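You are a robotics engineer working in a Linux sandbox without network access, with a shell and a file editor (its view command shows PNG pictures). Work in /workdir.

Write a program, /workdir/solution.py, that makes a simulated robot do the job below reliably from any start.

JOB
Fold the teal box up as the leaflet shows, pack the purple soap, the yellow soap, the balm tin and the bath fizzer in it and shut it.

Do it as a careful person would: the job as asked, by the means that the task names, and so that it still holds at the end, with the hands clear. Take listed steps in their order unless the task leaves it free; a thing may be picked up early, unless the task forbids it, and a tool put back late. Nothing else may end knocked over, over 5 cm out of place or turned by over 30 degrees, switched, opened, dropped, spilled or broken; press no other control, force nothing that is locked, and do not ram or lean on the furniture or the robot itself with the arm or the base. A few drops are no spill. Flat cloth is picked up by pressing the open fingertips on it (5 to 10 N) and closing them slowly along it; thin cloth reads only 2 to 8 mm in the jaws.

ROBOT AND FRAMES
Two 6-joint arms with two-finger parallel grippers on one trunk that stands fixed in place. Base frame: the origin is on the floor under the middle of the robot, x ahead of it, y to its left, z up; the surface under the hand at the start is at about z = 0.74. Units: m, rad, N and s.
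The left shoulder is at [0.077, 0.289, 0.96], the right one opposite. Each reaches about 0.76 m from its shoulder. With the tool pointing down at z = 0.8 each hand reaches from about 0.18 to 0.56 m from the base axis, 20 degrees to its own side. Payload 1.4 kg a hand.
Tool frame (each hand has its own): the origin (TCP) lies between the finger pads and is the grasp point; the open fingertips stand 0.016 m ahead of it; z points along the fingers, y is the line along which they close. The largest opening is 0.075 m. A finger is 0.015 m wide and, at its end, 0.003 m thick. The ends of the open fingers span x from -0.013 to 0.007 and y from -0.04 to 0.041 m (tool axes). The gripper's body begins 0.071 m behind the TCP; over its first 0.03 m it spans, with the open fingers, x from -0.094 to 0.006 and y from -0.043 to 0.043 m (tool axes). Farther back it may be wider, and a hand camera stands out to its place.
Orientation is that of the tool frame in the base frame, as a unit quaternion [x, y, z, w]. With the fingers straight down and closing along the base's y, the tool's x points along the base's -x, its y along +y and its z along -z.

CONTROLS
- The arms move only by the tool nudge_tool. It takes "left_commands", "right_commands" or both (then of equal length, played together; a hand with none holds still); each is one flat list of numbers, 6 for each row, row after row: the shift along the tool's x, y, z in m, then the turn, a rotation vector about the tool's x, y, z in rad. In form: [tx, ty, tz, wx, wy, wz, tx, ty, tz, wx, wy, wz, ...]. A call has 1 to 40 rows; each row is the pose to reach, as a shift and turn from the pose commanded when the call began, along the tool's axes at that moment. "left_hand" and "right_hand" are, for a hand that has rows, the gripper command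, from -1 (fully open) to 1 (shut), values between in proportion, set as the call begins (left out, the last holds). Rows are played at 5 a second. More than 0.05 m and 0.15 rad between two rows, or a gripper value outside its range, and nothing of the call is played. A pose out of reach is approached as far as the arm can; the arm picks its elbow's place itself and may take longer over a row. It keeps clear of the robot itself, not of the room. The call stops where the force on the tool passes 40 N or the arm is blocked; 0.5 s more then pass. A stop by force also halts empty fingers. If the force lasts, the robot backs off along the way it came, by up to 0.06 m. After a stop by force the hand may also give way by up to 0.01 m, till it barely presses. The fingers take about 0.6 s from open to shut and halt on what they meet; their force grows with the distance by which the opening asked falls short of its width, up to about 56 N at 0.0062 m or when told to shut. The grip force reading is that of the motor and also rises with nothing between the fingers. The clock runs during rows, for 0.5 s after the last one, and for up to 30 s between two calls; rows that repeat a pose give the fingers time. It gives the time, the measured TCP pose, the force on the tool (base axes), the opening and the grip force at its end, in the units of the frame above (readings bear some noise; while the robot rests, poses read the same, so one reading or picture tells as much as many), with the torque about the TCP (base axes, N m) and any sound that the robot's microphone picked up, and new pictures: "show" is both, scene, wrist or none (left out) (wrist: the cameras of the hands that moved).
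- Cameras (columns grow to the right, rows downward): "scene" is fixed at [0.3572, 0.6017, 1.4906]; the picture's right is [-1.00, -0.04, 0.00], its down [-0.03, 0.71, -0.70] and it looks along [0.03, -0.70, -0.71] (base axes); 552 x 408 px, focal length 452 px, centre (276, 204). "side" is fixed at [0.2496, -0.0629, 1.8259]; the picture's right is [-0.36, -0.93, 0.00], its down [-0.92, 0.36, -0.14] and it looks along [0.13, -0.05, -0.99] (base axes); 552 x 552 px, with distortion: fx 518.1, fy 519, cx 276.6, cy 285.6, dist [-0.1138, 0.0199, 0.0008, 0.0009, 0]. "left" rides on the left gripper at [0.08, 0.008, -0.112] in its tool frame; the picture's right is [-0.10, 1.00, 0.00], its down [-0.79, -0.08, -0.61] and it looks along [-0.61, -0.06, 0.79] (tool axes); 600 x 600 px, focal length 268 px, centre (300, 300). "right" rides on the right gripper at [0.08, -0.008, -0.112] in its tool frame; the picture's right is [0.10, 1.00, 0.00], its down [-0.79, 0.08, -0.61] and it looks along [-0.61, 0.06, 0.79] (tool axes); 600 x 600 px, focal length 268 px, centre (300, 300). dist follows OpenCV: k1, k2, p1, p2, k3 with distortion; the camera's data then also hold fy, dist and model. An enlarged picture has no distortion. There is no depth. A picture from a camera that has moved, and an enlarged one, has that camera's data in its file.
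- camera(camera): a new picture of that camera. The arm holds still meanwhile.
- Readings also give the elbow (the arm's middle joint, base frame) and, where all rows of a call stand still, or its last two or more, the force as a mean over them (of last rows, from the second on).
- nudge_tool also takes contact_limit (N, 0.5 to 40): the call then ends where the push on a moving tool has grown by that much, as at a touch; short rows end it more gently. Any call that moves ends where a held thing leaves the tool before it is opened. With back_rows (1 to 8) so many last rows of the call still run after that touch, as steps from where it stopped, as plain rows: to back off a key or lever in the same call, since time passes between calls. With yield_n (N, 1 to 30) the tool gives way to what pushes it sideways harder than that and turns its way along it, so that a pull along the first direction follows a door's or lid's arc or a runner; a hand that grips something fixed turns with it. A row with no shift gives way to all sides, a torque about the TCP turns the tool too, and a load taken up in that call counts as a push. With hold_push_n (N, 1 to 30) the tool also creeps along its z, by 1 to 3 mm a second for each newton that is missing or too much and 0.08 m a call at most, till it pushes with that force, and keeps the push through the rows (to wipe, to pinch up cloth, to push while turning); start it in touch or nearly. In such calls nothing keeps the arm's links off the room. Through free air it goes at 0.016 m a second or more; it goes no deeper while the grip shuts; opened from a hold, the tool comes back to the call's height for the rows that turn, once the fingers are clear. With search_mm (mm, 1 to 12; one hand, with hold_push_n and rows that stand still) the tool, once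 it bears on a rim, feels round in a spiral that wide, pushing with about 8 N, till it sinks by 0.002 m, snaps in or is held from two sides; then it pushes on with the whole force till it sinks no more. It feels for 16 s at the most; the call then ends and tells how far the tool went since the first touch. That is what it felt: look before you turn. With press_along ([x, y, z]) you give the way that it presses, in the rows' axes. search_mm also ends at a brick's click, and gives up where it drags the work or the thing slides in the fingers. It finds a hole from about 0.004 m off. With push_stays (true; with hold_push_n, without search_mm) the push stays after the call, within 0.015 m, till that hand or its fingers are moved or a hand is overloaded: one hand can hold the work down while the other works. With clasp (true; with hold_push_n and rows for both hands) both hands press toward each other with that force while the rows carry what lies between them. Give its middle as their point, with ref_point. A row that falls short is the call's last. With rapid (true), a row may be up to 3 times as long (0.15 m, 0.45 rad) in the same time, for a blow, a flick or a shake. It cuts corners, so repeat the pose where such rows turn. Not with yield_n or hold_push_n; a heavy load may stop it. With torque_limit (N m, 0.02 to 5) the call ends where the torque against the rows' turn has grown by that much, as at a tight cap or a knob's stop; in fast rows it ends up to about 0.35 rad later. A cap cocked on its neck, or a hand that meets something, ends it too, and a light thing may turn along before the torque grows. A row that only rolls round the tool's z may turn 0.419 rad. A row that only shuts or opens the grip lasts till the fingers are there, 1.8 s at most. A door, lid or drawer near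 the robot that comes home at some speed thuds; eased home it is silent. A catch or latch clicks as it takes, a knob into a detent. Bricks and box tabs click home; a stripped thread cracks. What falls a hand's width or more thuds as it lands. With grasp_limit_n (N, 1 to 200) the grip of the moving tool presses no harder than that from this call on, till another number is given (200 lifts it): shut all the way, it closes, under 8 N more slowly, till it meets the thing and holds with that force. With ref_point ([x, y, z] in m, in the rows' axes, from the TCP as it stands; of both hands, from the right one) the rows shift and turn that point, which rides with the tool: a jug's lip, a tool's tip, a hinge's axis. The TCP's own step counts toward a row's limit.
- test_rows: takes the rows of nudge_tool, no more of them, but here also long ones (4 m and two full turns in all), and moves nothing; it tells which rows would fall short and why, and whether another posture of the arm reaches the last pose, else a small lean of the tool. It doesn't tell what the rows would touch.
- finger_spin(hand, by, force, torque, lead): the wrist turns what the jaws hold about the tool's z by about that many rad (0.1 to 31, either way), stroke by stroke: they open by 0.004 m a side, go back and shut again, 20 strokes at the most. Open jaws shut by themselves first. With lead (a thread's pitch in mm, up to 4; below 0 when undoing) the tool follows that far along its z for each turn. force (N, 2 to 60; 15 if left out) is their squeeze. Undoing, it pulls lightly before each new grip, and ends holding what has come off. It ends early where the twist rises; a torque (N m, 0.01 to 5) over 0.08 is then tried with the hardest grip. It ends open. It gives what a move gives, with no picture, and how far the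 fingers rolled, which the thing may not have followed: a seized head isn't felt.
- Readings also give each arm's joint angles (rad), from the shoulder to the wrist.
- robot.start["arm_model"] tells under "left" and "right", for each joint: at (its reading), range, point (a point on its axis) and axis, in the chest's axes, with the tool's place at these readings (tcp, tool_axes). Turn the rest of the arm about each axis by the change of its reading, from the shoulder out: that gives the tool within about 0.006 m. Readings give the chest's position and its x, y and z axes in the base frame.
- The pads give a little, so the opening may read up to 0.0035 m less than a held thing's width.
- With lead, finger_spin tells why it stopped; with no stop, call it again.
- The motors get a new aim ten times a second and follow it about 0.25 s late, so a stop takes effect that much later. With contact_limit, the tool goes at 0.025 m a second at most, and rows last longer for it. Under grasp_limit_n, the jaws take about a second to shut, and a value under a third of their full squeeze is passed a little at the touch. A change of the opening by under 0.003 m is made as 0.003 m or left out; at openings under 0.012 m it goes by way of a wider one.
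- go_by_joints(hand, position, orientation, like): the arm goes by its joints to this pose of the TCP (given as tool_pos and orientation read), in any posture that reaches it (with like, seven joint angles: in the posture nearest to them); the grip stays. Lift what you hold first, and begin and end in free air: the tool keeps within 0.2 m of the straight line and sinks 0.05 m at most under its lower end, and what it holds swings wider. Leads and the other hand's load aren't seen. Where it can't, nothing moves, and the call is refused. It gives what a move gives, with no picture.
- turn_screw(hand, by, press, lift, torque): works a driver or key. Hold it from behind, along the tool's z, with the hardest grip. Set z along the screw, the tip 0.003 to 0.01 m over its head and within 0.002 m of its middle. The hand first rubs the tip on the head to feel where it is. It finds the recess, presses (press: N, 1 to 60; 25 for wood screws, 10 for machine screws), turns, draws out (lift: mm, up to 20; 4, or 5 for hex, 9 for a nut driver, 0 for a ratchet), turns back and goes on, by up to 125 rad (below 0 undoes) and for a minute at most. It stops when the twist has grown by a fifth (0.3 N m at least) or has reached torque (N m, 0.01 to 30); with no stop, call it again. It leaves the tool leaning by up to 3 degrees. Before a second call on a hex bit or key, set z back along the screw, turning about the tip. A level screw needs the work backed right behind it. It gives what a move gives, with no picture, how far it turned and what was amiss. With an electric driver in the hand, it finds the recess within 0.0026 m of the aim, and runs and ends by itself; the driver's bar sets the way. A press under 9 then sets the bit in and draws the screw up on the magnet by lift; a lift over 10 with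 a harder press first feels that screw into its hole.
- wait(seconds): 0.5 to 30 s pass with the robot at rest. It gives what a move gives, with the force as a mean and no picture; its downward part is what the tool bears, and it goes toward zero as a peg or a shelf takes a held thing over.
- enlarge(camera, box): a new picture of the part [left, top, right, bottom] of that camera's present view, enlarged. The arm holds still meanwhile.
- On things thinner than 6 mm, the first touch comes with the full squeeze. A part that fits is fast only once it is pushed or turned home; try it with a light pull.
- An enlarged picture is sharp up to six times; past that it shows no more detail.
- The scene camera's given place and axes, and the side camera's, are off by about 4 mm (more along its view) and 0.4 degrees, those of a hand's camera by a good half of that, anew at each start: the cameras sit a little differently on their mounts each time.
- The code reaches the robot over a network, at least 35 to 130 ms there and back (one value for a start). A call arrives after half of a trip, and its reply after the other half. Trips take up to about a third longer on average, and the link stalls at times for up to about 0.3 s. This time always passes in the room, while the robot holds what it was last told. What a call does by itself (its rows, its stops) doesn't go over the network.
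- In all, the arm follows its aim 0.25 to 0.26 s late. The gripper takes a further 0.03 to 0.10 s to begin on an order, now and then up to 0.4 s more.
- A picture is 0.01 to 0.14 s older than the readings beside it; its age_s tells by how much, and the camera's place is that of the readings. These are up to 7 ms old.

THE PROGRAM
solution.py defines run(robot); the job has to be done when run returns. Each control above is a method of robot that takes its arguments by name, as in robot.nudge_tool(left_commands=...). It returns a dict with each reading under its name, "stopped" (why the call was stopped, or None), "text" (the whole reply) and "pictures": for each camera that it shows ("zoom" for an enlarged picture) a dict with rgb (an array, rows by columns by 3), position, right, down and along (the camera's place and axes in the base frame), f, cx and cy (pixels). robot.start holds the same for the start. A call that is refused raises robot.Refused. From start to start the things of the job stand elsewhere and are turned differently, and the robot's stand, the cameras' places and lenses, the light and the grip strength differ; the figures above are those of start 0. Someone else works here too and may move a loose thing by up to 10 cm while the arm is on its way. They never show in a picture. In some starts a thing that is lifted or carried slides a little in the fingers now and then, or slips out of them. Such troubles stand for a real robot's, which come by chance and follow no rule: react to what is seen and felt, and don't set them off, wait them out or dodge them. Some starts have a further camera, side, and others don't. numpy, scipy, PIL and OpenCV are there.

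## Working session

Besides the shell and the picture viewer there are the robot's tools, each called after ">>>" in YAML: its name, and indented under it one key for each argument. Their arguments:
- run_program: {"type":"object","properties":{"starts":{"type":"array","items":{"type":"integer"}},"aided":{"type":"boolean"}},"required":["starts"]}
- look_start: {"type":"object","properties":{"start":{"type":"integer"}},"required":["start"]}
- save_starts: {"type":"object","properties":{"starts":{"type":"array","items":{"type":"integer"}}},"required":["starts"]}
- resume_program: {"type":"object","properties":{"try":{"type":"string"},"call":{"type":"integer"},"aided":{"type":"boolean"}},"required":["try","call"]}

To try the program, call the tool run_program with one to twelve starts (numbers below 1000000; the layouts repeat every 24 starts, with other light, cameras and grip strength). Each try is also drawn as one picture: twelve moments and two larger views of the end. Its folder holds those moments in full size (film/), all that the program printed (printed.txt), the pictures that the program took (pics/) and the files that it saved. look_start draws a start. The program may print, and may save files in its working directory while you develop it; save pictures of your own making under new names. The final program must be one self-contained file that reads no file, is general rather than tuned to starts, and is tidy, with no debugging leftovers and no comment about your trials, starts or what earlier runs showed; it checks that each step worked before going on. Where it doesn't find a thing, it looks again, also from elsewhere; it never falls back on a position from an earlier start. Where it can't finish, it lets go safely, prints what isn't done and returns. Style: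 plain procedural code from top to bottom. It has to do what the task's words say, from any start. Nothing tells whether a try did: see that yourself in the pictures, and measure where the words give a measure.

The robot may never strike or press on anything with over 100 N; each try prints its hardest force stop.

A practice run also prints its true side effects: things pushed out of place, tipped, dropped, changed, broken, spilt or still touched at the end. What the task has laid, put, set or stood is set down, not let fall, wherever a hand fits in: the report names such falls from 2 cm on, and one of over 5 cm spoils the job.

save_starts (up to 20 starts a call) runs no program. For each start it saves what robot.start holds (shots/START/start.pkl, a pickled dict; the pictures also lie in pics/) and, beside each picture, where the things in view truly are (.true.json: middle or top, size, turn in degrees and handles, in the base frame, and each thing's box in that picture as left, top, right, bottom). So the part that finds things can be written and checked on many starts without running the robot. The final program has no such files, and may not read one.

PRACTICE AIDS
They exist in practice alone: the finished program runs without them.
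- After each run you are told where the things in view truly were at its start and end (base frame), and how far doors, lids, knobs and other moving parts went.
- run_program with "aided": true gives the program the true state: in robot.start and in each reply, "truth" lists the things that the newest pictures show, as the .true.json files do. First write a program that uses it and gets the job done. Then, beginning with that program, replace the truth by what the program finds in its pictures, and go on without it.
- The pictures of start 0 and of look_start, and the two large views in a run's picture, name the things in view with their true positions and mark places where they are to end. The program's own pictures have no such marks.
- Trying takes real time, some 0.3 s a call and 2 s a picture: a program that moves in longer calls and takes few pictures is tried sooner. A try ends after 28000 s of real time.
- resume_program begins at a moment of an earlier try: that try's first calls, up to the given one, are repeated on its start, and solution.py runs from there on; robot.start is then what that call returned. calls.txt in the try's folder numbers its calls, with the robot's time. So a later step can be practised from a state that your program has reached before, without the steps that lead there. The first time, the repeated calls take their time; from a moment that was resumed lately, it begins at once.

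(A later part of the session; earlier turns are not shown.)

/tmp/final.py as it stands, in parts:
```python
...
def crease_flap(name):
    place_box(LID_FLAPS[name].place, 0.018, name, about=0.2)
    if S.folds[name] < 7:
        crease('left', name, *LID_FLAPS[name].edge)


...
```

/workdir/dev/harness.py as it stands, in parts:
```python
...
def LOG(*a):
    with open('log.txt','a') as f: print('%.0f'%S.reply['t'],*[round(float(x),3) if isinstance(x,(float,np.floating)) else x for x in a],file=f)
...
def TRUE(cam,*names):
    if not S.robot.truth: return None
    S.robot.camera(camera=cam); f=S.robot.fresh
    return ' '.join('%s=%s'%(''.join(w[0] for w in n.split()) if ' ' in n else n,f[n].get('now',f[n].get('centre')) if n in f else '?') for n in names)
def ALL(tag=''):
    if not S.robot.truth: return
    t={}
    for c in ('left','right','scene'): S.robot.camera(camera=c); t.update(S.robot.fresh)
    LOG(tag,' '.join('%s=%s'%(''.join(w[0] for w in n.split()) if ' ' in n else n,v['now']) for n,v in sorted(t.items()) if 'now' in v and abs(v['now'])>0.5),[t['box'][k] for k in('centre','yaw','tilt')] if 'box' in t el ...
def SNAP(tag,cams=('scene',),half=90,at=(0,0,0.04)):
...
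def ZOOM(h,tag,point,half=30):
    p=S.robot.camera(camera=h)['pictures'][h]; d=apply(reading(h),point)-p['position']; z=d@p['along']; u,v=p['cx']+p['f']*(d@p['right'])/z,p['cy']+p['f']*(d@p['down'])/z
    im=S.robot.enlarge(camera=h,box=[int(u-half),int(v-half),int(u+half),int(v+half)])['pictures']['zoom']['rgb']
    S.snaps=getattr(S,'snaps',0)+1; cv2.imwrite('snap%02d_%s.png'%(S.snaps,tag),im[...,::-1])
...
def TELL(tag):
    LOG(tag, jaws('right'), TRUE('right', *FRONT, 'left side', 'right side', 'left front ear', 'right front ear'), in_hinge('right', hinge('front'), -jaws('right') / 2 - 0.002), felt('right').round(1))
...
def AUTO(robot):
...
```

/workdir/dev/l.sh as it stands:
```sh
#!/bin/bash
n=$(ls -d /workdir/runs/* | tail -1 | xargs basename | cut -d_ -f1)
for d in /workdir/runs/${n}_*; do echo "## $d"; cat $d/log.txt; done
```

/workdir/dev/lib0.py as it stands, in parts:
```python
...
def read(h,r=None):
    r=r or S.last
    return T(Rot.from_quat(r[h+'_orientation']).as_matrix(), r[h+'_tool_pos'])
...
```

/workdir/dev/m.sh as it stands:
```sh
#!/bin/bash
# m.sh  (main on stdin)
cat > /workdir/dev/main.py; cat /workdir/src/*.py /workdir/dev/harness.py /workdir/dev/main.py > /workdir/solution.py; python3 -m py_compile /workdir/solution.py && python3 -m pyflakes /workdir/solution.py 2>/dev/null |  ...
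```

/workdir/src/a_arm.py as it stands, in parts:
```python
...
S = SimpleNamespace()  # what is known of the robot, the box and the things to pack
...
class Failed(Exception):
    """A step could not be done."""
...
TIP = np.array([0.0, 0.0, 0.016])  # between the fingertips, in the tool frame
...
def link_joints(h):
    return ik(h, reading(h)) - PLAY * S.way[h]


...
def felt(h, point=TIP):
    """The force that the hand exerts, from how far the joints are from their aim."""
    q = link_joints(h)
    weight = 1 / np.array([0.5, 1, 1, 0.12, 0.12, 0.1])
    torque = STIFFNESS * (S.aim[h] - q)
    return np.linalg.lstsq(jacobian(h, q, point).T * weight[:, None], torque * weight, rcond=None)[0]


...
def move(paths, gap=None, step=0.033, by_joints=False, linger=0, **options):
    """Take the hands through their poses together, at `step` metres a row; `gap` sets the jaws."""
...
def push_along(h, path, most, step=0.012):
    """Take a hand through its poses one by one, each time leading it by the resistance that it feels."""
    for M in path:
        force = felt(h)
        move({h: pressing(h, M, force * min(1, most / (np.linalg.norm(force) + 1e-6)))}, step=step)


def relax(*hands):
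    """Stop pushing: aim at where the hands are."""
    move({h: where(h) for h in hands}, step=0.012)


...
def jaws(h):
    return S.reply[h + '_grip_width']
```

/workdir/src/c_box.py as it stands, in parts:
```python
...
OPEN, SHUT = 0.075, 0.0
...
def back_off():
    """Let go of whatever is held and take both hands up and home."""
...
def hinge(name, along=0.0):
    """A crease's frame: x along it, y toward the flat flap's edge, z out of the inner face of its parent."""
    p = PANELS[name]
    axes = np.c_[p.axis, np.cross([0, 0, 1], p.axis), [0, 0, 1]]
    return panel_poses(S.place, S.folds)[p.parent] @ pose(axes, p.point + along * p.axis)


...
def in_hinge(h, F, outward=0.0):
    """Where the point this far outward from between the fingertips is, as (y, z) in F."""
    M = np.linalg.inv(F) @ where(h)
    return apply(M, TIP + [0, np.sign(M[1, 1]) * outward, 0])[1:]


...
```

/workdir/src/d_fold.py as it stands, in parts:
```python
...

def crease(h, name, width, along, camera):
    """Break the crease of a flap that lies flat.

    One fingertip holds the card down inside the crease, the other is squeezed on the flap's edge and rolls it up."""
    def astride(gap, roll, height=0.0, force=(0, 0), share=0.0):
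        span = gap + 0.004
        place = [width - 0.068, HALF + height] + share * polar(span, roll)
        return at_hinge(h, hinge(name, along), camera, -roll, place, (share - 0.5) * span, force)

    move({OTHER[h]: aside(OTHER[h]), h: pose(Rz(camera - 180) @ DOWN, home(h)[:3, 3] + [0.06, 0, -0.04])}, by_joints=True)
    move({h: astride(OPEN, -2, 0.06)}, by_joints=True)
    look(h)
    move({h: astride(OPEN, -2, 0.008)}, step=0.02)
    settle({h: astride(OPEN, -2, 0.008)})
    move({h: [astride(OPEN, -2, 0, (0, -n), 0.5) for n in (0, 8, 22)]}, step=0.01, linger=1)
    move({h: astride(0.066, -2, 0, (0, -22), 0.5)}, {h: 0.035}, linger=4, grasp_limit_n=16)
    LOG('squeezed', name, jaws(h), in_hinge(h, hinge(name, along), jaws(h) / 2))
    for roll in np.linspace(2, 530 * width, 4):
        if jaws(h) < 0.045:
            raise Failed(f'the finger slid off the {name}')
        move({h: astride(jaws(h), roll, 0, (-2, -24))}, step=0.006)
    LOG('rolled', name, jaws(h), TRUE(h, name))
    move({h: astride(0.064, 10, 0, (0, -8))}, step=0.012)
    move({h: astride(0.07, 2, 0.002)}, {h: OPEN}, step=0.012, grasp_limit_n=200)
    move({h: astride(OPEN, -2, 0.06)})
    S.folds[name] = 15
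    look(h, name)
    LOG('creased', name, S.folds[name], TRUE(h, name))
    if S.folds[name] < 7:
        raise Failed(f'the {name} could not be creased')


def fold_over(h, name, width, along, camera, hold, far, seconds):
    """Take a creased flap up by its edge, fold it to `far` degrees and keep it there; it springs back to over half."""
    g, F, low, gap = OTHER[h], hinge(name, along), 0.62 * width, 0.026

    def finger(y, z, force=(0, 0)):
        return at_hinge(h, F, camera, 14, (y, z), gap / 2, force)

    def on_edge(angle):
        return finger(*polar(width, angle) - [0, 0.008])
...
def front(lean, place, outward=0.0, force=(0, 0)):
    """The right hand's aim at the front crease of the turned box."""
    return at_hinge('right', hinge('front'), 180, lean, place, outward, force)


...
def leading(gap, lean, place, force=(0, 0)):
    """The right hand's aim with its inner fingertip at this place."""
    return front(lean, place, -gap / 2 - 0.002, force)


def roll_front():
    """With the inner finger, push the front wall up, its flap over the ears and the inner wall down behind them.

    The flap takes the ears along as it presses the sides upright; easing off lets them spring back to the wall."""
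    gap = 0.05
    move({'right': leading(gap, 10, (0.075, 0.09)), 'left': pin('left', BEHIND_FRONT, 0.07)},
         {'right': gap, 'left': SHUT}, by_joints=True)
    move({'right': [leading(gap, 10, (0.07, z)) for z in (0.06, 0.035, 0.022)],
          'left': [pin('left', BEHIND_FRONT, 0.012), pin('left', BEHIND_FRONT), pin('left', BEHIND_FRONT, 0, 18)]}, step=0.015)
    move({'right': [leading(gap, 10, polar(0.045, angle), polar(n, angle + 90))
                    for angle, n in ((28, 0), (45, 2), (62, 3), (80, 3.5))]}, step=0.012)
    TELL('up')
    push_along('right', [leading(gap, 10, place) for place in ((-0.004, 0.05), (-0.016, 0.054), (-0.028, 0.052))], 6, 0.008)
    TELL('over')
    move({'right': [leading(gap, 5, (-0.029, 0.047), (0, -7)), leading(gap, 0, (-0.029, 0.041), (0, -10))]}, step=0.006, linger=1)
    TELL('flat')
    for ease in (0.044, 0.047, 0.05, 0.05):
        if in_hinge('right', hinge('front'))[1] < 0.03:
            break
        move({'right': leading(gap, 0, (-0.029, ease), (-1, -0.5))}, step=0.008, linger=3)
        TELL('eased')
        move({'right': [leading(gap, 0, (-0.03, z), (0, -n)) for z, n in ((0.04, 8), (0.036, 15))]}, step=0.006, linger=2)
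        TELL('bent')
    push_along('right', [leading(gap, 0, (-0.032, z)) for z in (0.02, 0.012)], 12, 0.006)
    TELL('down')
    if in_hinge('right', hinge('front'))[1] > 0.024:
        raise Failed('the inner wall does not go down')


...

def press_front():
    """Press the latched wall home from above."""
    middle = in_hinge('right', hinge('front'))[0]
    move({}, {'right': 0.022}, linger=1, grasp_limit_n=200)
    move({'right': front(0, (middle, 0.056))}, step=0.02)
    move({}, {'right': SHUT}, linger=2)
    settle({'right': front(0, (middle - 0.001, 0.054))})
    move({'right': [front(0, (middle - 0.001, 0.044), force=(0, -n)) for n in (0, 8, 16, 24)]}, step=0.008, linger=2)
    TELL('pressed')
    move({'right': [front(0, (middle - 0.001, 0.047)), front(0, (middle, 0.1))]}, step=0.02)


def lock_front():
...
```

```bash
cd /workdir; dev/l.sh | cut -c1-200
```

```text
## /workdir/runs/098_start5
483 ## from [(np.float64(0.0004000000000000071), '096_start5/ck_rolled')]
485 low 0.05 fw=88.4 wt=97.0 iw=56.2 ls=90.0 rs=90.0 lfe=89.5 rfe=? [-0.0288 -0.    ] [-0.3 -2.3 -3.5]
487 touch 0.05 fw=88.4 wt=97.0 iw=56.2 ls=90.0 rs=90.0 lfe=89.5 rfe=? [-0.0296 -0.0005] [-0.  -3.3 -7.8]
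488 risen 0.05 fw=88.2 wt=96.2 iw=52.3 ls=89.9 rs=89.9 lfe=89.5 rfe=? [-0.032   0.0023] [ 0.7 -4.3  3. ]
490 pinched 0.009 fw=89.9 wt=71.9 iw=108.4 ls=88.2 rs=88.2 lfe=89.6 rfe=? [-0.0119  0.0024] [ 0.1 -0.8  1.2]
490 50 0.009 54.9 fw=89.9 wt=71.9 iw=108.4
490 _mean force: [-3.36, -1.47, -0.25]
right_moment: [-0.27, 0.45, 0.01]
right_grip_width: 0.0085
right_finger_force: 54.9
right_joint angles: [0.393, 0.764, 0.0, 1.689, 0.724, 1.517, 0.457]
right_elbow: [0.247, -0.222, 1.1509]
right joints allow a turn about the tool's z of: [1.571, -2.618]
chest position: [-0.0002, -0.0001, 0.96]
chest axes: [[1.0, 0.0, 0.0001], [0.0, 1.0, 0.0], [-0.0001, 0.0, 1.0]]
492 ('limit', 17) 0.009 18.4 fw=89.9 wt=72.1 iw=108.1
494 ('limit', 17) 0.009 19.1 fw=89.9 wt=72.1 iw=108.1
496 ('limit', 10) 0.009 12.1 fw=89.9 wt=72.1 iw=108.1
498 shut 0.008 54.4 fw=89.9 wt=72.2 iw=108.1
499 ('gap', 0.006) 0.009 23.8 fw=89.9 wt=72.2 iw=108.1
501 shut 0.008 54.2 fw=89.9 wt=72.2 iw=108.1
503 ('gap', 0.007) 0.009 18.8 fw=89.9 wt=72.2 iw=108.0
504 shut 0.008 55.0 fw=89.9 wt=72.2 iw=108.1
506 ('gap', 0.008) 0.008 55.3 fw=89.9 wt=72.2 iw=108.1
508 shut 0.008 54.4 fw=89.9 wt=72.2 iw=108.1
509 ('gap', 0.009) 0.009 4.0 fw=89.7 wt=74.2 iw=105.7
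511 shut 0.009 55.4 fw=89.7 wt=74.7 iw=105.6
513 ('gap', 0.0125) 0.013 0.1 fw=89.5 wt=75.7 iw=103.0
515 ('close limit', 17) 0.009 27.8 fw=89.7 wt=76.6 iw=103.8
516 open 0.013 0.0 fw=89.5 wt=76.8 iw=102.0
519 ('close limit', 12) 0.009 26.5 fw=89.6 wt=77.9 iw=102.6
520 open 0.013 0.0 fw=89.5 wt=77.8 iw=101.0
522 ('close limit', 8) 0.009 26.4 fw=89.6 wt=78.2 iw=102.2
524 open 0.013 0.0 fw=89.5 wt=78.2 iw=100.7
526 ('close gap', 0.008) 0.009 8.5 fw=89.6 wt=78.7 iw=101.7
528 open 0.012 0.1 fw=89.4 wt=78.5 iw=100.3
529 ('close gap', 0.007) 0.009 36.2 fw=89.6 wt=79.2 iw=101.3
531 open 0.013 0.0 fw=89.4 wt=79.0 iw=99.9
533 ('close gap', 0.006) 0.009 36.5 fw=89.6 wt=79.8 iw=100.8
534 open 0.013 0.1 fw=89.4 wt=79.5 iw=99.3
```

```bash
cd /workdir; python3 - <<'EOF'
p='/workdir/src/d_fold.py'; s=open(p).read()
a=s.index("    push_along('right', [leading(gap, 0, (-0.032, z)) for z in (0.02, 0.012)]"); b=s.index('def press_front')
s=s[:a]+'''    push_along('right', [leading(gap, 0, (-0.032, z)) for z in (0.02, 0.01, 0.002)], 12, 0.008)
    move({'right': leading(gap, 0, (-0.029, 0), (2.5, -8))}, step=0.006, linger=1)
    TELL('down')
    floor = in_hinge('right', hinge('front'))[1]
    if floor > 0.014:
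        raise Failed('the inner wall does not go down')
    move({'right': leading(gap, 0, (-0.027, floor + 0.007), (3, 1))}, step=0.008, linger=1)
    return floor


def seat_front(floor):
    """Pinch the inner wall upright, then ease the grip and push: the sliding fingers take the tabs into their slots."""
    middle = -0.005
    for height in (0.007, 0.013, 0.013, 0.007, 0.013, 0.013):
        move({'right': front(0, (middle, floor + height))}, {'right': SHUT}, linger=5, grasp_limit_n=200)
        TELL('pinched')
        if jaws('right') < 0.006:
            raise Failed('the inner wall is not between the fingers')
        if jaws('right') < 0.0105:
            move({}, {'right': SHUT}, linger=5, grasp_limit_n=14)
            move({'right': front(0, in_hinge('right', hinge('front')), force=(0, -21))}, step=0.004, linger=2)
            TELL(('seat', S.reply['right_finger_force']))
            relax('right')
        if S.clicks:
            return
        middle = in_hinge('right', hinge('front'))[0]
        move({}, {'right': jaws('right') + 0.006}, linger=1, grasp_limit_n=200)
        move({'right': front(0, (middle, floor + 0.013))}, step=0.012)


'''+s[b:]
s=s.replace('''    roll_front()
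    S.clicks = 0
    seat_front()
''','''    floor = roll_front()
    S.clicks = 0
    seat_front(floor)
''')
s=s.replace("for height in (0.007, 0.013, 0.013, 0.007, 0.013, 0.013):","for height in (0.007, 0.013, 0.01, 0.007, 0.013, 0.01):").replace("        move({'right': front(0, (middle, floor + 0.013))}, step=0.012)\n","        move({'right': front(0, (middle, floor + 0.012))}, step=0.012)\n")
open(p,'w').write(s)
EOF
dev/m.sh <<'EOF'
def main(robot):
    AUTO(robot)
    lock_front()
    ALL('end')
EOF
```

```text
(no output)
```

>>> resume_program:
  try: "091_start2"
  call: 269
  aided: true

```text
start 2: the program ran to its end; ended at 494 s after 52 calls; force stops 0; side effects: none; picture: runs/099_start2/film.png
truly, at the start (base frame, m): teal box middle [0.337, 0.037, 0.741], turned -92.0 degrees; purple soap middle [0.291, 0.367, 0.751], turned -171.0 degrees; teal box inside top [0.339, 0.037, 0.743], turned -92.0 degrees; yellow soap middle [0.244, -0.247, 0.751], turned -47.0 degrees; balm tin middle [0.493, 0.247, 0.75], turned -131.0 degrees; bath fizzer middle [0.365, -0.213, 0.752], turned -140.0 degrees; teal box right side middle [0.334, -0.076, 0.741], turned to 0.0 degrees (shut 90.0, open 0.0); teal box right front ear middle [0.234, -0.073, 0.741], turned to -0.0 degrees (shut 90.0, open 0.0); teal box right back ear middle [0.431, -0.078, 0.741], turned to 0.0 degrees (shut 90.0, open 0.0); teal box front wall middle [0.239, 0.04, 0.741], turned to -0.0 degrees (shut 90.0, open 0.0); teal box left side middle [0.34, 0.15, 0.741], turned to 0.0 degrees (shut 90.0, open 0.0); teal box back wall middle [0.435, 0.034, 0.741], turned to -0.0 degrees (shut 90.0, open 0.0); teal box wall top middle [0.214, 0.041, 0.741],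 turned to -0.0 degrees (shut 90.0, open 0.0); teal box left front ear middle [0.24, 0.153, 0.741], turned to -0.0 degrees (shut 90.0, open 0.0); teal box inner wall middle [0.19, 0.041, 0.741], turned to 0.0 degrees (shut 90.0, open 0.0); teal box left back ear middle [0.438, 0.147, 0.741], turned to 0.0 degrees (shut 90.0, open 0.0)
truly, at the end (base frame, m): teal box middle [0.386, -0.053, 0.742], turned 4.0 degrees; purple soap middle [0.289, 0.448, 0.751], turned -178.0 degrees; teal box inside top [0.386, -0.051, 0.743], turned 4.0 degrees; yellow soap middle [0.301, -0.362, 0.751], turned 2.0 degrees; balm tin middle [0.383, 0.452, 0.75], turned -99.0 degrees; bath fizzer middle [0.399, -0.361, 0.752], turned -168.0 degrees; teal box wall top middle [0.391, -0.126, 0.785], turned to 89.5 degrees (shut 90.0, open 0.0); teal box left front ear middle [0.326, -0.13, 0.763], turned to 89.5 degrees (shut 90.0, open 0.0); teal box left side middle [0.295, -0.059, 0.763], turned to 89.1 degrees (shut 90.0, open 0.0); teal box inner wall middle [0.391, -0.122, 0.763], turned to 89.5 degrees (shut 90.0, open 0.0); teal box front wall middle [0.391, -0.129, 0.763], turned to 89.3 degrees (shut 90.0, open 0.0); teal box left lid wing middle [0.271, 0.134, 0.742], turned to 0.2 degrees (shut 90.0, open 0.0); teal box lid middle [0.374, 0.138, 0.741], turned to -0.0 degrees (shut 90.0, open 0.0); teal box left back ear middle [0.314, 0.02, 0.763], turned to 81.6 degrees (shut 90.0, open 0.0); teal box lid flap middle [0.368, 0.227, 0.742], turned to 0.0 degrees (shut 90.0, open 0.0); teal box right front ear middle [0.456, -0.122, 0.763], turned to 89.5 degrees (shut 90.0, open 0.0)
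truly, parts that move: teal box right side turns from 90 (shut) to 0 (open) degrees: 0 at the start, 0 to 91.8 on the way, 89.1 at the end; teal box right front ear turns from 90 (shut) to 0 (open) degrees: -0 at the start, -0 to 102.2 on the way, 89.5 at the end; teal box right back ear turns from 90 (shut) to 0 (open) degrees: 0 at the start, 0 to 84.3 on the way, 84.3 at the end; teal box front wall turns from 90 (shut) to 0 (open) degrees: -0 at the start, -0 to 90 on the way, 89.3 at the end; teal box left side turns from 90 (shut) to 0 (open) degrees: 0 at the start, 0 to 91.8 on the way, 89.1 at the end; teal box back wall turns from 90 (shut) to 0 (open) degrees: -0 at the start, -0 to -0 on the way, -0 at the end; teal box wall top turns from 90 (shut) to 0 (open) degrees: -0 at the start, -0 to 95.2 on the way, 89.5 at the end; teal box left front ear turns from 90 (shut) to 0 (open) degrees: -0 at the start, -0 to 104.2 on the way, 89.5 at the end
```

>>> resume_program:
  try: "091_start11"
  call: 291
  aided: true

```text
start 11: the program ran to its end; ended at 532 s after 55 calls; force stops 0; side effects: none; picture: runs/100_start11/film.png
truly, at the start (base frame, m): teal box middle [0.41, 0.029, 0.741], turned -126.0 degrees; purple soap middle [0.366, 0.385, 0.751], turned -16.0 degrees; teal box inside top [0.411, 0.028, 0.743], turned -126.0 degrees; yellow soap middle [0.262, -0.207, 0.751], turned 79.0 degrees; balm tin middle [0.326, 0.269, 0.75], turned -158.0 degrees; bath fizzer middle [0.43, -0.182, 0.752], turned -51.0 degrees; teal box left front ear middle [0.396, 0.179, 0.741], turned to -0.0 degrees (shut 90.0, open 0.0); teal box inner wall middle [0.291, 0.116, 0.741], turned to 0.0 degrees (shut 90.0, open 0.0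); teal box wall top middle [0.31, 0.102, 0.741], turned to -0.0 degrees (shut 90.0, open 0.0); teal box right front ear middle [0.262, -0.003, 0.741], turned to -0.0 degrees (shut 90.0, open 0.0); teal box right side middle [0.343, -0.062, 0.741], turned to 0.0 degrees (shut 90.0, open 0.0); teal box front wall middle [0.331, 0.087, 0.741], turned to -0.0 degrees (shut 90.0, open 0.0); teal box left side middle [0.477, 0.12, 0.741], turned to 0.0 degrees (shut 90.0, open 0.0); teal box right back ear middle [0.422, -0.12, 0.741], turned to 0.0 degrees (shut 90.0, open 0.0); teal box back wall middle [0.489, -0.029, 0.741], turned to -0.0 degrees (shut 90.0, open 0.0); teal box right lid wing middle [0.506, -0.169, 0.741], turned to 0.0 degrees (shut 90.0, open 0.0)
truly, at the end (base frame, m): teal box middle [0.383, -0.057, 0.742], turned 2.0 degrees; purple soap middle [0.297, 0.44, 0.751], turned 1.0 degrees; teal box inside top [0.383, -0.055, 0.743], turned 2.0 degrees; yellow soap middle [0.297, -0.367, 0.751], turned 0.0 degrees; balm tin middle [0.398, 0.443, 0.75], turned -126.0 degrees; bath fizzer middle [0.39, -0.366, 0.752], turned -122.0 degrees; teal box wall top middle [0.385, -0.13, 0.785], turned to 90.1 degrees (shut 90.0, open 0.0); teal box left front ear middle [0.32, -0.132, 0.763], turned to 89.5 degrees (shut 90.0, open 0.0); teal box left side middle [0.291, -0.059, 0.763], turned to 89.1 degrees (shut 90.0, open 0.0); teal box inner wall middle [0.385, -0.126, 0.763], turned to 89.0 degrees (shut 90.0, open 0.0); teal box front wall middle [0.385, -0.133, 0.763], turned to 89.3 degrees (shut 90.0, open 0.0); teal box left lid wing middle [0.273, 0.134, 0.742], turned to 0.3 degrees (shut 90.0, open 0.0); teal box lid middle [0.377, 0.135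, 0.742], turned to -0.0 degrees (shut 90.0, open 0.0); teal box left back ear middle [0.313, 0.017, 0.763], turned to 83.1 degrees (shut 90.0, open 0.0); teal box lid flap middle [0.374, 0.223, 0.742], turned to 0.0 degrees (shut 90.0, open 0.0); teal box right front ear middle [0.45, -0.128, 0.763], turned to 89.5 degrees (shut 90.0, open 0.0)
truly, parts that move: teal box left front ear turns from 90 (shut) to 0 (open) degrees: -0 at the start, -2.9 to 149.5 on the way, 89.5 at the end; teal box inner wall turns from 90 (shut) to 0 (open) degrees: 0 at the start, 0 to 109.3 on the way, 89 at the end; teal box wall top turns from 90 (shut) to 0 (open) degrees: -0 at the start, -0 to 97.2 on the way, 90.1 at the end; teal box right front ear turns from 90 (shut) to 0 (open) degrees: -0 at the start, -1.6 to 154.4 on the way, 89.5 at the end; teal box right side turns from 90 (shut) to 0 (open) degrees: 0 at the start, 0 to 135.1 on the way, 89.1 at the end; teal box front wall turns from 90 (shut) to 0 (open) degrees: -0 at the start, -0 to 89.9 on the way, 89.3 at the end; teal box left side turns from 90 (shut) to 0 (open) degrees: 0 at the start, 0 to 135.8 on the way, 89.1 at the end; teal box right back ear turns from 90 (shut) to 0 (open) degrees: 0 at the start, -1.6 to 148.1 on the way, 85.3 at the end
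```

```bash
cd /workdir; cat runs/099*/log.txt runs/100*/log.txt | cut -c1-200
```

```text
428 ## from [(np.float64(0.009243861197280434), '091_start2/ck_crease_top')]
429 found [ 0.3832 -0.0603  1.6124] {'front': 14, 'top': 45, 'inner': 13}
438 up 0.05 fw=68.4 wt=66.0 iw=2.2 ls=78.5 rs=79.8 lfe=86.2 rfe=87.7 [0.0085 0.0464] [-0.3  3.6 -0.5]
441 over 0.05 fw=87.5 wt=64.8 iw=3.0 ls=79.6 rs=80.5 lfe=101.4 rfe=99.9 [-0.0308  0.057 ] [-0.2  2.3 -1.5]
445 flat 0.05 fw=86.2 wt=93.8 iw=9.3 ls=91.8 rs=91.6 lfe=104.2 rfe=102.2 [-0.0317  0.0359] [ 0.4 -1.6 -7.6]
447 eased 0.05 fw=86.0 wt=83.2 iw=6.1 ls=86.8 rs=86.8 lfe=97.5 rfe=97.5 [-0.0327  0.0456] [ 0.3  0.4 -1. ]
450 bent 0.05 fw=86.6 wt=94.4 iw=19.4 ls=91.8 rs=91.8 lfe=95.3 rfe=95.3 [-0.0306  0.0294] [  0.8  -1.7 -12.3]
455 down 0.05 fw=88.2 wt=95.2 iw=54.5 ls=90.2 rs=90.6 lfe=89.5 rfe=89.5 [-0.029  -0.0027] [ 0.8 -3.4 -7.2]
458 pinched 0.009 fw=90.0 wt=70.0 iw=110.2 ls=88.2 rs=88.2 lfe=89.6 rfe=89.6 [-0.0093  0.001 ] [-0.3  0.   1.4]
464 ('seat', 15.4) 0.009 fw=89.9 wt=78.9 iw=101.6 ls=88.6 rs=88.6 lfe=89.6 rfe=89.6 [-0.0078 -0.0045] [  0.9   0.5 -18.6]
470 pinched 0.009 fw=89.6 wt=79.7 iw=100.9 ls=88.6 rs=88.6 lfe=89.6 rfe=89.6 [-0.0075  0.0083] [-0.  -0.2  0.9]
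472 !! heard: click, click
475 ('seat', 17.3) 0.009 fw=89.6 wt=80.3 iw=100.2 ls=88.6 rs=88.6 lfe=89.6 rfe=89.6 [-0.0074  0.0034] [  1.1   0.3 -18.8]
486 pressed 0.0 fw=89.5 wt=88.6 iw=90.4 ls=89.0 rs=89.0 lfe=89.5 rfe=89.5 [-0.0052  0.037 ] [  1.1   0.2 -20.6]
493 found [ 0.3781 -0.0622  1.6038] {'front': 90}
493 end fw=89.3 iw=89.5 lbe=81.6 lfe=89.5 ls=89.1 rfe=89.5 wt=89.5 [[0.386, -0.053, 0.742], 4.0, 0]
461 ## from [(np.float64(0.007407624812058468), '091_start11/ck_crease_top')]
462 found [ 0.3808 -0.0559  1.5962] {'front': 14, 'top': 46, 'inner': 11}
471 up 0.05 fw=68.6 wt=70.5 iw=2.1 ls=78.5 rs=80.0 lfe=85.8 rfe=88.6 [0.0064 0.0476] [ 0.1  3.5 -0.9]
474 over 0.05 fw=87.2 wt=70.1 iw=3.0 ls=80.3 rs=81.3 lfe=104.2 rfe=102.2 [-0.0294  0.0544] [-0.   2.1 -2.6]
478 flat 0.05 fw=89.7 wt=90.8 iw=7.8 ls=91.8 rs=91.5 lfe=110.6 rfe=108.3 [-0.0323  0.0385] [ 0.4 -1.6 -9. ]
480 eased 0.05 fw=88.6 wt=81.5 iw=5.4 ls=86.9 rs=86.8 lfe=100.3 rfe=100.9 [-0.0326  0.0467] [ 0.1  0.4 -1.6]
483 bent 0.05 fw=88.1 wt=94.3 iw=17.0 ls=91.8 rs=91.8 lfe=96.8 rfe=97.2 [-0.031  0.032] [  0.5  -1.8 -13.5]
486 eased 0.05 fw=86.8 wt=79.4 iw=8.6 ls=87.0 rs=86.7 lfe=92.2 rfe=93.4 [-0.0325  0.0478] [ 0.1  0.4 -0.6]
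489 bent 0.05 fw=88.2 wt=97.2 iw=50.6 ls=90.0 rs=90.0 lfe=89.5 rfe=89.5 [-0.0269  0.0124] [-0.3 -2.3 -4.3]
493 down 0.05 fw=88.0 wt=96.3 iw=47.5 ls=89.9 rs=89.9 lfe=89.5 rfe=89.5 [-0.0333 -0.0009] [ 1.1 -3.9 -7.8]
497 pinched 0.008 fw=89.9 wt=70.9 iw=109.3 ls=88.2 rs=88.2 lfe=89.6 rfe=89.6 [-0.0082  0.0026] [0.  0.  1.1]
503 ('seat', 16.3) 0.009 fw=89.8 wt=79.7 iw=100.8 ls=88.6 rs=88.6 lfe=89.6 rfe=89.6 [-0.0073 -0.0024] [  0.7   0.1 -19. ]
508 pinched 0.009 fw=89.6 wt=80.2 iw=100.3 ls=88.6 rs=88.6 lfe=89.5 rfe=89.5 [-0.0067  0.0105] [ 0.  -0.2  0.3]
510 !! heard: click, click
514 ('seat', 15.5) 0.009 fw=89.6 wt=80.3 iw=100.2 ls=88.6 rs=88.6 lfe=89.5 rfe=89.6 [-0.0072  0.0029] [  0.6  -0.2 -17.7]
524 pressed 0.0 fw=89.6 wt=90.0 iw=89.1 ls=89.1 rs=89.1 lfe=89.5 rfe=89.5 [-0.0044  0.0396] [  1.    0.2 -22. ]
531 found [ 0.377  -0.0602  1.5944] {'front': 90}
531 end fw=89.3 iw=89.0 lbe=83.1 lfe=89.5 ls=89.1 rfe=89.5 wt=90.1 [[0.383, -0.057, 0.742], 2.0, 0]
```

```bash
cd /workdir; cat src/f_lid.py; awk '/checkpoint packed/{f=1} f{print}' runs/091_start6/log.txt | cut -c1-200
```

```text
# ---------------------------------------------------------------- the lid

# For each flap of the lid: where the box has to lie; the flap's width, the place along its crease and the camera's
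# direction for the left hand; where the right hand holds the lid, how far and how long the flap is folded; and the
# least angle at which it must stay. The wings have to pass the sides by themselves; the tuck keeps some spring.
LID_FLAPS = {
    'right wing': SimpleNamespace(place=TURNED_PLACE + [-0.011, 0, 0], edge=(0.034, -0.21, 270), least=86,
                                  fold=(spot(0.15, 0.055, TURNED @ Rx(28) @ Rz(120) @ DOWN), 166, 5)),
    'left wing': SimpleNamespace(place=TURNED_PLACE + [0.002, -0.005, 0], edge=(0.034, 0.22, 90), least=86,
                                 fold=(spot(0.155, -0.06, TURNED @ Rx(28) @ Rz(30) @ DOWN), 166, 5)),
    'tuck': SimpleNamespace(place=TURNED_PLACE, edge=(0.035, 0, 180), least=45,
                            fold=(spot(0.165, 0, TURNED @ Rx(25) @ DOWN), 108, 0.5))}
TUCK_GAP = 0.034  # the right hand's opening while it works on the lid


def crease_flap(name):
    place_box(LID_FLAPS[name].place, 0.018, name, about=0.2)
    if S.folds[name] < 7:
        crease('left', name, *LID_FLAPS[name].edge)


def fold_flap(name):
    flap = LID_FLAPS[name]
    place_box(flap.place, 0.015, name, about=0.2)
    move({'right': aside('right'), 'left': pose(Rz(flap.edge[2] - 180) @ DOWN, (0.38, 0.18, 0.9))}, by_joints=True)
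    fold_over('left', name, *flap.edge, *flap.fold)
    if S.folds[name] < flap.least:
        raise Failed(f'the {name} does not stay in')


def crease_back():
    """Lift the lid by its tuck to break the back wall's crease. A pull keeps the lid's own crease straight."""
    place_box(TURNED_PLACE, 0.02, 'tuck', 'back', 'lid')
    if S.folds['back'] > 13:
        return
    hold = spot(0.066, 0.012, TURNED @ Rx(10) @ Rz(-12) @ DOWN)
    move({'right': pin('right', hold, 0.06)}, {'right': SHUT}, by_joints=True)
    grip_wall('left', on_wall('left', 'tuck', 0, 180, 35), 28)
    S.folds.update(back=0, lid=0)
    F, grip = hinge('back'), on_wall('left', 'tuck', 0, 180, 35)

    def swung(angle, pull=0):
        tip = apply(F @ pose(Rx(angle), 0) @ np.linalg.inv(F), apply(grip, TIP))
        R = turn(np.radians(0.65 * angle) * F[:3, 0]) @ grip[:3, :3]
        return pressing('left', pose(R, tip - R @ TIP), F[:3, :3] @ [0, *polar(pull, angle + 14)])

    move({'right': [pin('right', hold, 0.012), pin('right', hold), pin('right', hold, 0, 24)]}, step=0.015)
    move({'left': [swung(angle, pull) for angle, pull in ((8, 3), (18, 8), (30, 10), (42, 10), (55, 7))]}, step=0.012)
    LOG('lifted', TRUE('left', *LID), felt('left').round(1))
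    pause(2.5)
    move({'left': [swung(45, 2), swung(30), swung(18)]}, step=0.02)
    move({'right': [pin('right', hold), pin('right', hold, 0.07)]}, step=0.015)
    move({}, {'left': 0.05}, linger=2, grasp_limit_n=200)
    move({'left': shifted(aimed('left'), [0, 0, 0.06])})
    S.folds.update(back=18, tuck=50)
    find_box('back', 'lid')
    ALL('back')
    if S.folds['back'] < 13:
        raise Failed('the back wall could not be creased')


def behind(lean, place, force=(0, 0)):
    """The left hand's aim at the back crease of the turned box."""
    return at_hinge('left', hinge('back'), 180, lean, place, 0, force)


def push_lid_over():
    """Lift the lid that lies back, and the back wall with it, and push on until the lid's crease gives."""
    move({'left': [behind(lean, (y, z), (-n, 0)) for lean, y, z, n in (
        (60, 0.125, 0.05, 0), (60, 0.09, 0.075, 0.5), (58, 0.05, 0.087, 1), (52, 0.02, 0.088, 1.2),
        (45, -0.005, 0.086, 1.5))]}, step=0.013)
    push_along('left', [behind(lean, (y, z)) for lean, y, z in (
        (40, -0.018, 0.082), (36, -0.028, 0.078), (36, -0.038, 0.075), (36, -0.046, 0.072))], 8)
    move({'left': behind(36, (in_hinge('left', hinge('back'))[0] - 0.002, 0.069), (-0.5, -2))}, step=0.01)


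def push_back_wall():
    """Under a lid that is creased already, push on the wall itself; else the wings would come down on the ears."""
    move({'left': [behind(lean, (y, z), (-n, 0)) for lean, y, z, n in (
        (60, 0.06, 0.02, 0), (50, 0.025, 0.031, 0.5), (45, 0.008, 0.037, 1.5), (40, 0, 0.038, 3))]}, step=0.013, linger=1)
    move({'left': [behind(36, (-0.004, 0.05), (-2.5, 0)), behind(36, (-0.012, 0.052), (-1, -2))]}, step=0.008, linger=1)


def raise_lid():
    """Get under the lid and stand the back wall up, with the right hand as a stop in front."""
    move({'left': behind(45, (0.23, 0.13)), 'right': front(35, (0.008, 0.07))}, {h: SHUT for h in HANDS}, by_joints=True)
    move({'left': [behind(60, place) for place in ((0.235, 0.03), (0.2, 0.012), (0.16, 0.015))],
          'right': [front(35, (0.008, 0.012)), front(35, (0.008, 0)), front(35, (0.008, 0), force=(0, -20))]}, step=0.02)
    if S.folds['back'] + S.folds['lid'] > 70:
        push_back_wall()
    else:
        push_lid_over()
    move({'right': [front(35, (0.008, 0.002)), front(25, (0.035, 0.02)), front(15, (0.035, 0.07))]}, step=0.02)
    move({'right': front(15, (0.04, 0.13))}, {'right': TUCK_GAP})
    S.folds.update(back=90, lid=55, tuck=50)
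    look('right', 'lid')
    LOG('raised', S.place, S.folds['lid'], TRUE('left', *LID), in_hinge('left', hinge('back')), felt('left').round(1))
    if not 25 < S.folds['lid'] < 75:
        raise Failed('the lid does not lean over the box')


def tuck_in():
    """With the left hand as a stop behind the box, lead the tuck in behind the inner wall."""
    def on_tuck(tilt, slope, clear=0.0, force=0.0):
        """The outer fingertip on the tuck, the lid `tilt` degrees above level and the tuck `slope` degrees below."""
        corner = [-0.153, 0.044 + clear] + polar(0.143, tilt)
        lean = np.degrees(np.arcsin((polar(0.023, tilt + slope)[1] + HALF) / (TUCK_GAP + 0.002))) - tilt + 9
        return front(lean, corner + polar(0.023, -slope) + polar(HALF, 90 - slope), TUCK_GAP / 2, (-force, 0))

    move({'right': [on_tuck(32, 22, 0.06), on_tuck(46, 8, 0.02), on_tuck(46, 8, 0.004)]}, step=0.02)
    move({'right': [on_tuck(40, 16), on_tuck(33, 27), on_tuck(26, 42, 0, 0.5)]}, step=0.01)
    TELL_LID('taken')
    move({'left': [behind(30, (0, 0.075)), behind(20, (0.025, 0.055)), behind(10, (0.02, 0.012)), behind(8, (0.006, 0.008))]},
         step=0.015)
    settle({'left': behind(8, (0.006, 0.008))})
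    move({'left': [behind(8, (0.006, 0)), behind(8, (0.006, 0), (0, -20))]}, step=0.012)
    for tilt, slope in ((25, 52), (25, 66), (23, 80), (20, 88), (17, 92), (14, 94)):
        push_along('right', [on_tuck(tilt, slope, 0, 1)], 5.5, 0.008)
        TELL_LID((tilt, slope))
        if np.linalg.norm(felt('right')[:2]) > 8:
            raise Failed('the tuck does not give')
    gap = TUCK_GAP + 0.006
    move({'right': [front(lean, (y, 0.051), gap / 2, (-n, -1)) for lean, y, n in ((26, -0.017, 3), (16, -0.012, 1.5), (6, -0.006, 0))]},
         {'right': gap}, step=0.01, linger=1)
    TELL_LID('handed')
    press_lid()
    move({'left': [behind(8, (0.009, 0.002)), behind(8, (0.03, 0.03)), behind(15, (0.09, 0.1))]}, step=0.015)


def on_lid(height):
    """The right hand's inner fingertip over the lid's front edge."""
    return leading(jaws('right'), 12, (-0.026, height))


def press_lid():
    """Press the lid's front edge down, and keep it there while its creases settle."""
    move({'right': on_lid(0.051)}, step=0.008)
    push_along('right', [on_lid(z) for z in (0.047, 0.045, 0.043, 0.043)], 10, 0.005)
    TELL_LID('down')
    pause(8)
    move({'right': on_lid(0.11)}, step=0.015)


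def measure_lid():
    """Tell from above whether the lid lies back, stands or is down. Gives the angle by which it is open."""
    views = views_from(DOWN, (0.30, 0.2, 0.95))
    states = [{**S.folds, 'back': back, 'lid': lid, 'tuck': tuck} for back, lid, tuck in
              ((14, 6, 50), (30, 15, 50), (50, 28, 50), (52, 49, 55), (89, 78, 94), (89, 91, 90))]
    S.folds = max(states, key=lambda folds: cover(views, folds))
    LOG('state', [round(cover(views, f)) for f in states])
    find_box('back', 'lid')
    ALL('lid')
    return 180 - S.folds['back'] - S.folds['lid']


def shut_box():
    ajar = measure_lid()
    if ajar > 30:
        place_box(TURNED_PLACE, 0.03, 'back', 'lid')
        raise_lid()
        tuck_in()
    elif ajar > 3.5:
        move({'left': aside('left')}, {'right': TUCK_GAP}, by_joints=True)
        move({'right': on_lid(0.13)}, by_joints=True)
        press_lid()
    if measure_lid() > 3.5:
        raise Failed('the lid does not stay shut')
567 == checkpoint packed call 384
570 found [ 0.3781 -0.0611  1.5829] {'right wing': 0}
583 squeezed right wing 0.066 [ 0.0292 -0.0093]
587 !!FAILED crease_flap ['right wing'] the finger slid off the right wing
595 found [ 0.3758 -0.0587  1.6182] {'right wing': 1}
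608 squeezed right wing 0.066 [ 0.0289 -0.0088]
613 !!FAILED crease_flap ['right wing'] the finger slid off the right wing
620 found [ 0.3739 -0.0561  1.6421] {'right wing': 0}
634 squeezed right wing 0.065 [ 0.0283 -0.0091]
639 !!FAILED crease_flap ['right wing'] the finger slid off the right wing
647 found [ 0.3723 -0.0532  1.6669] {'right wing': 1}
647 drag right [ 0.3797 -0.1296  0.7763] 34.1
655 gripped 0.009
661 found [ 0.3652 -0.0622  1.5686] {'right wing': 1}
674 squeezed right wing 0.066 [ 0.0285 -0.0092]
679 !!FAILED crease_flap ['right wing'] the finger slid off the right wing
679 Traceback (most recent call last):
  File "solution.py", line 1563, in run
    try: main(robot)
         ~~~~^^^^^^^
  File "solution.py", line 1595, in main
    _run_stages()
    ~~~~~~~~~~~^^
  File "solution.py", line 1597, in _run_stages
    clear_table(); fold_tray(); pack_things(); shut_lid(); ALL('end'); LOG('DONE')
                                               ~~~~~~~~^^
  File "solution.py", line 1495, in shut_lid
    persist(crease_flap, name)
    ~~~~~~~^^^^^^^^^^^^^^^^^^^
  File "solution.py", line 711, in persist
    return step(*args)
  File "solution.py", line 1316, in crease_flap
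    crease('left', name, *LID_FLAPS[name].edge)
    ~~~~~~^^^^^^^^^^^^^^^^^^^^^^^^^^^^^^^^^^^^^
  File "solution.py", line 894, in crease
    raise Failed(f'the finger slid off the {name}')
<run_path>.Failed: the finger slid off the right wing
```

```bash
cd /workdir; for s in 8 9 27; do echo "#### $s"; awk '/checkpoint packed/{f=1} f{print} /checkpoint flaps/{exit}' runs/091_start$s/log.txt | cut -c1-170; done
```

```text
#### 8
648 == checkpoint packed call 413
650 found [ 0.3744 -0.0562  1.585 ] {'right wing': 0}
663 squeezed right wing 0.066 [ 0.0291 -0.0087]
669 rolled right wing 0.049 rw=13.8
674 !!LOOK True 0.999 [76] call 431
674 creased right wing 8.247 rw=10.5
679 found [ 0.3768 -0.0548  1.5583] {'right wing': 12}
679 drag right [ 0.3759 -0.1318  0.7763] 34.92
687 gripped 0.009
694 found [ 0.365  -0.0602  1.5682] {'right wing': 12}
712 at edge right wing -1.7 [-0.0024  0.0006] [-3.3  0.2 -0.3] rw=11.4
721 far rw=158.6 [-0.0243  0.0093] [-2.7 -0.  -3.5] [ -1.2  -1.1 -24.6]
731 set right wing True 99.442 [ 0.3672 -0.0586  1.5719] rw=93.6
737 found [ 0.3645 -0.0599  1.5693] {'left wing': 0}
750 squeezed left wing 0.062 [ 0.0351 -0.0057]
757 rolled left wing 0.056 lw=37.7
761 creased left wing 14.551 lw=15.9
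766 found [ 0.3651 -0.0595  1.5622] {'left wing': 15}
780 at edge left wing -3.1 [-0.0045  0.0008] [ 3.3 -0.1 -1.8] lw=12.6
790 far lw=76.8 [-0.0773  0.0283] [ 0.3 -0.  -0.1] [ -1.   -1.4 -23.4]
800 set left wing True 68.03 [ 0.3661 -0.0614  1.5622] lw=61.3
800 !!FAILED fold_flap ['left wing'] the left wing does not stay in
809 found [ 0.3648 -0.0588  1.563 ] {'left wing': 68}
823 at edge left wing -3.1 [-0.008   0.0019] [ 2.  -0.8 -0.6] lw=86.9
833 far lw=159.8 [-0.023   0.0084] [ 5.2 -1.3 -5. ] [ -0.9  -1.  -23.6]
843 set left wing True 101.307 [ 0.366  -0.0609  1.5612] lw=94.9
848 found [ 0.3653 -0.0596  1.5616] {'tuck': -3}
859 squeezed tuck 0.063 [ 0.037  -0.0061]
866 rolled tuck 0.056 tuck=39.9
870 creased tuck 17.949 tuck=16.0
873 found [ 0.3651 -0.0612  1.562 ] {'tuck': 14}
884 at edge tuck -2.7 [-0.0019  0.0007] [ 0.3 -3.2 -0.8] tuck=12.3
891 far tuck=121.8 [-0.013   0.0227] [ 2.4 -4.7 -3.7] [ -0.7  -1.4 -23.4]
896 set tuck True 73.34 [ 0.3676 -0.0545  1.5397] tuck=64.9
896 == checkpoint flaps call 588
#### 9
599 == checkpoint packed call 389
602 found [ 0.3789 -0.0608  1.5889] {'right wing': 0}
614 squeezed right wing 0.066 [ 0.028  -0.0065]
620 rolled right wing 0.058 rw=13.9
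625 !!LOOK True 0.999 [75] call 407
625 creased right wing 10.938 rw=13.9
629 found [ 0.3795 -0.0608  1.5902] {'right wing': 16}
634 !!LIMIT left joint 4 -0.7 call 413 fold_over
646 at edge right wing -0.1 [-0.0052 -0.0001] [-2.6 -0.3 -0.3] rw=12.4
655 far rw=156.1 [-0.0261  0.0095] [-5.2 -0.5 -2. ] [  1.2   0.  -22.8]
665 set right wing True 97.713 [ 0.3809 -0.0598  1.5943] rw=91.6
671 found [ 0.3789 -0.0612  1.5903] {'left wing': -1}
684 squeezed left wing 0.063 [ 0.0358 -0.0034]
690 rolled left wing 0.055 lw=37.7
694 creased left wing 14.582 lw=15.5
699 found [ 0.3798 -0.0613  1.5783] {'left wing': 14}
713 at edge left wing -1.2 [-0.0023  0.0005] [ 3.5  0.5 -1. ] lw=11.5
722 far lw=162.5 [-0.025   0.0091] [ 5.8 -1.4 -2.4] [  2.5  -0.2 -23.7]
732 set left wing True 75.266 [ 0.3828 -0.0648  1.579 ] lw=65.3
732 !!FAILED fold_flap ['left wing'] the left wing does not stay in
740 found [ 0.3794 -0.0614  1.5822] {'left wing': 72}
754 at edge left wing -1.3 [-0.0083  0.0035] [ 2.3 -0.3 -1.1] lw=102.4
763 far lw=160.1 [-0.0204  0.0079] [ 3.6 -0.3 -5. ] [  2.2  -0.9 -23. ]
773 set left wing True 100.846 [ 0.3838 -0.0644  1.5771] lw=93.2
777 found [ 0.38   -0.0622  1.5809] {'tuck': -5}
781 !!LOOK True 1.0 [77] call 516
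786 squeezed tuck 0.064 [ 0.0378 -0.0038]
794 rolled tuck 0.054 tuck=39.4
798 creased tuck 7.79 tuck=16.4
800 found [ 0.3802 -0.0647  1.5801] {'tuck': 12}
812 at edge tuck -1.3 [-0.0023  0.002 ] [ 0.4 -3.2 -1.6] tuck=13.6
818 far tuck=116.2 [-0.0108  0.0232] [ 2.1 -4.4 -3. ] [  1.6   0.  -24. ]
823 set tuck True 67.835 [ 0.3812 -0.061   1.5663] tuck=61.4
823 == checkpoint flaps call 551
#### 27
630 == checkpoint packed call 398
633 found [ 0.3744 -0.0621  1.5831] {'right wing': 0}
646 squeezed right wing 0.065 [ 0.0284 -0.0077]
652 rolled right wing 0.045 rw=12.4
657 !!LOOK True 0.999 [69] call 417
657 creased right wing 12.145 rw=12.4
662 found [ 0.3752 -0.062   1.5824] {'right wing': 13}
679 at edge right wing -1.3 [-0.0048  0.0005] [-2.7 -0.3 -0.6] rw=11.6
689 far rw=163.2 [-0.0286  0.0081] [-5.8 -0.2 -2.8] [ -1.   -1.4 -23.4]
699 set right wing True 101.637 [ 0.3761 -0.0607  1.5819] rw=96.2
705 found [ 0.3749 -0.0618  1.5826] {'left wing': -1}
719 squeezed left wing 0.065 [ 0.036  -0.0031]
726 rolled left wing 0.06 lw=39.4
730 creased left wing 16.675 lw=16.8
735 found [ 0.3744 -0.0613  1.5822] {'left wing': 17}
749 at edge left wing 0.1 [-0.0017  0.0007] [ 3.2  0.  -0.7] lw=10.7
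760 far lw=167.5 [-0.0264  0.0067] [-0.2 -2.8 -3.6] [ -0.6  -1.  -23.6]
769 set left wing True 104.487 [ 0.3762 -0.0617  1.5839] lw=98.5
774 found [ 0.3753 -0.0618  1.5815] {'tuck': -3}
785 squeezed tuck 0.064 [ 0.0376 -0.0048]
793 rolled tuck 0.058 tuck=40.9
798 creased tuck 12.734 tuck=15.1
801 found [ 0.3754 -0.0632  1.5817] {'tuck': 12}
813 at edge tuck -1.0 [-0.0031  0.003 ] [ 0.2 -3.2 -2. ] tuck=14.1
819 far tuck=115.7 [-0.0118  0.0244] [ 0.2 -4.7 -2.2] [ -0.5  -1.3 -23.5]
824 set tuck True 66.959 [ 0.3764 -0.0616  1.5788] tuck=61.2
824 == checkpoint flaps call 534
```

```bash
cd /workdir; python3 - <<'EOF'
s=open('/workdir/src/d_fold.py').read()
a=s.index('def crease(h'); b=s.index('def fold_over')
f=s[a:b]
f=f.replace("""        move({h: astride(jaws(h), roll, 0, (-2, -24))}, step=0.006)
""","""        move({h: astride(jaws(h), roll, 0, (-2, -24))}, step=0.006)
        LOG('roll', roll, jaws(h), S.reply[h+'_finger_force'], TRUE(h, name, 'lid', 'back wall'), in_hinge(h, hinge(name, along), jaws(h) / 2), in_hinge(h, hinge(name, along), -jaws(h) / 2), felt(h).round(1), np.degrees(link_joints(h)).round()); ZOOM(h,'roll',TIP,110)
""").replace("""    LOG('squeezed',""","""    ZOOM(h,'sq',TIP,110); SNAP('sq',half=60,at=(0.21,-0.09,0.02))
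    LOG('squeezed',""")
open('/tmp/m.py','w').write(f+'''
def main(robot):
    AUTO(robot)
    try: crease_flap('right wing')
    except Failed as e: LOG(e); back_off()
    crease_flap('left wing')
''')
EOF
dev/m.sh < /tmp/m.py
```

```text
(no output)
```

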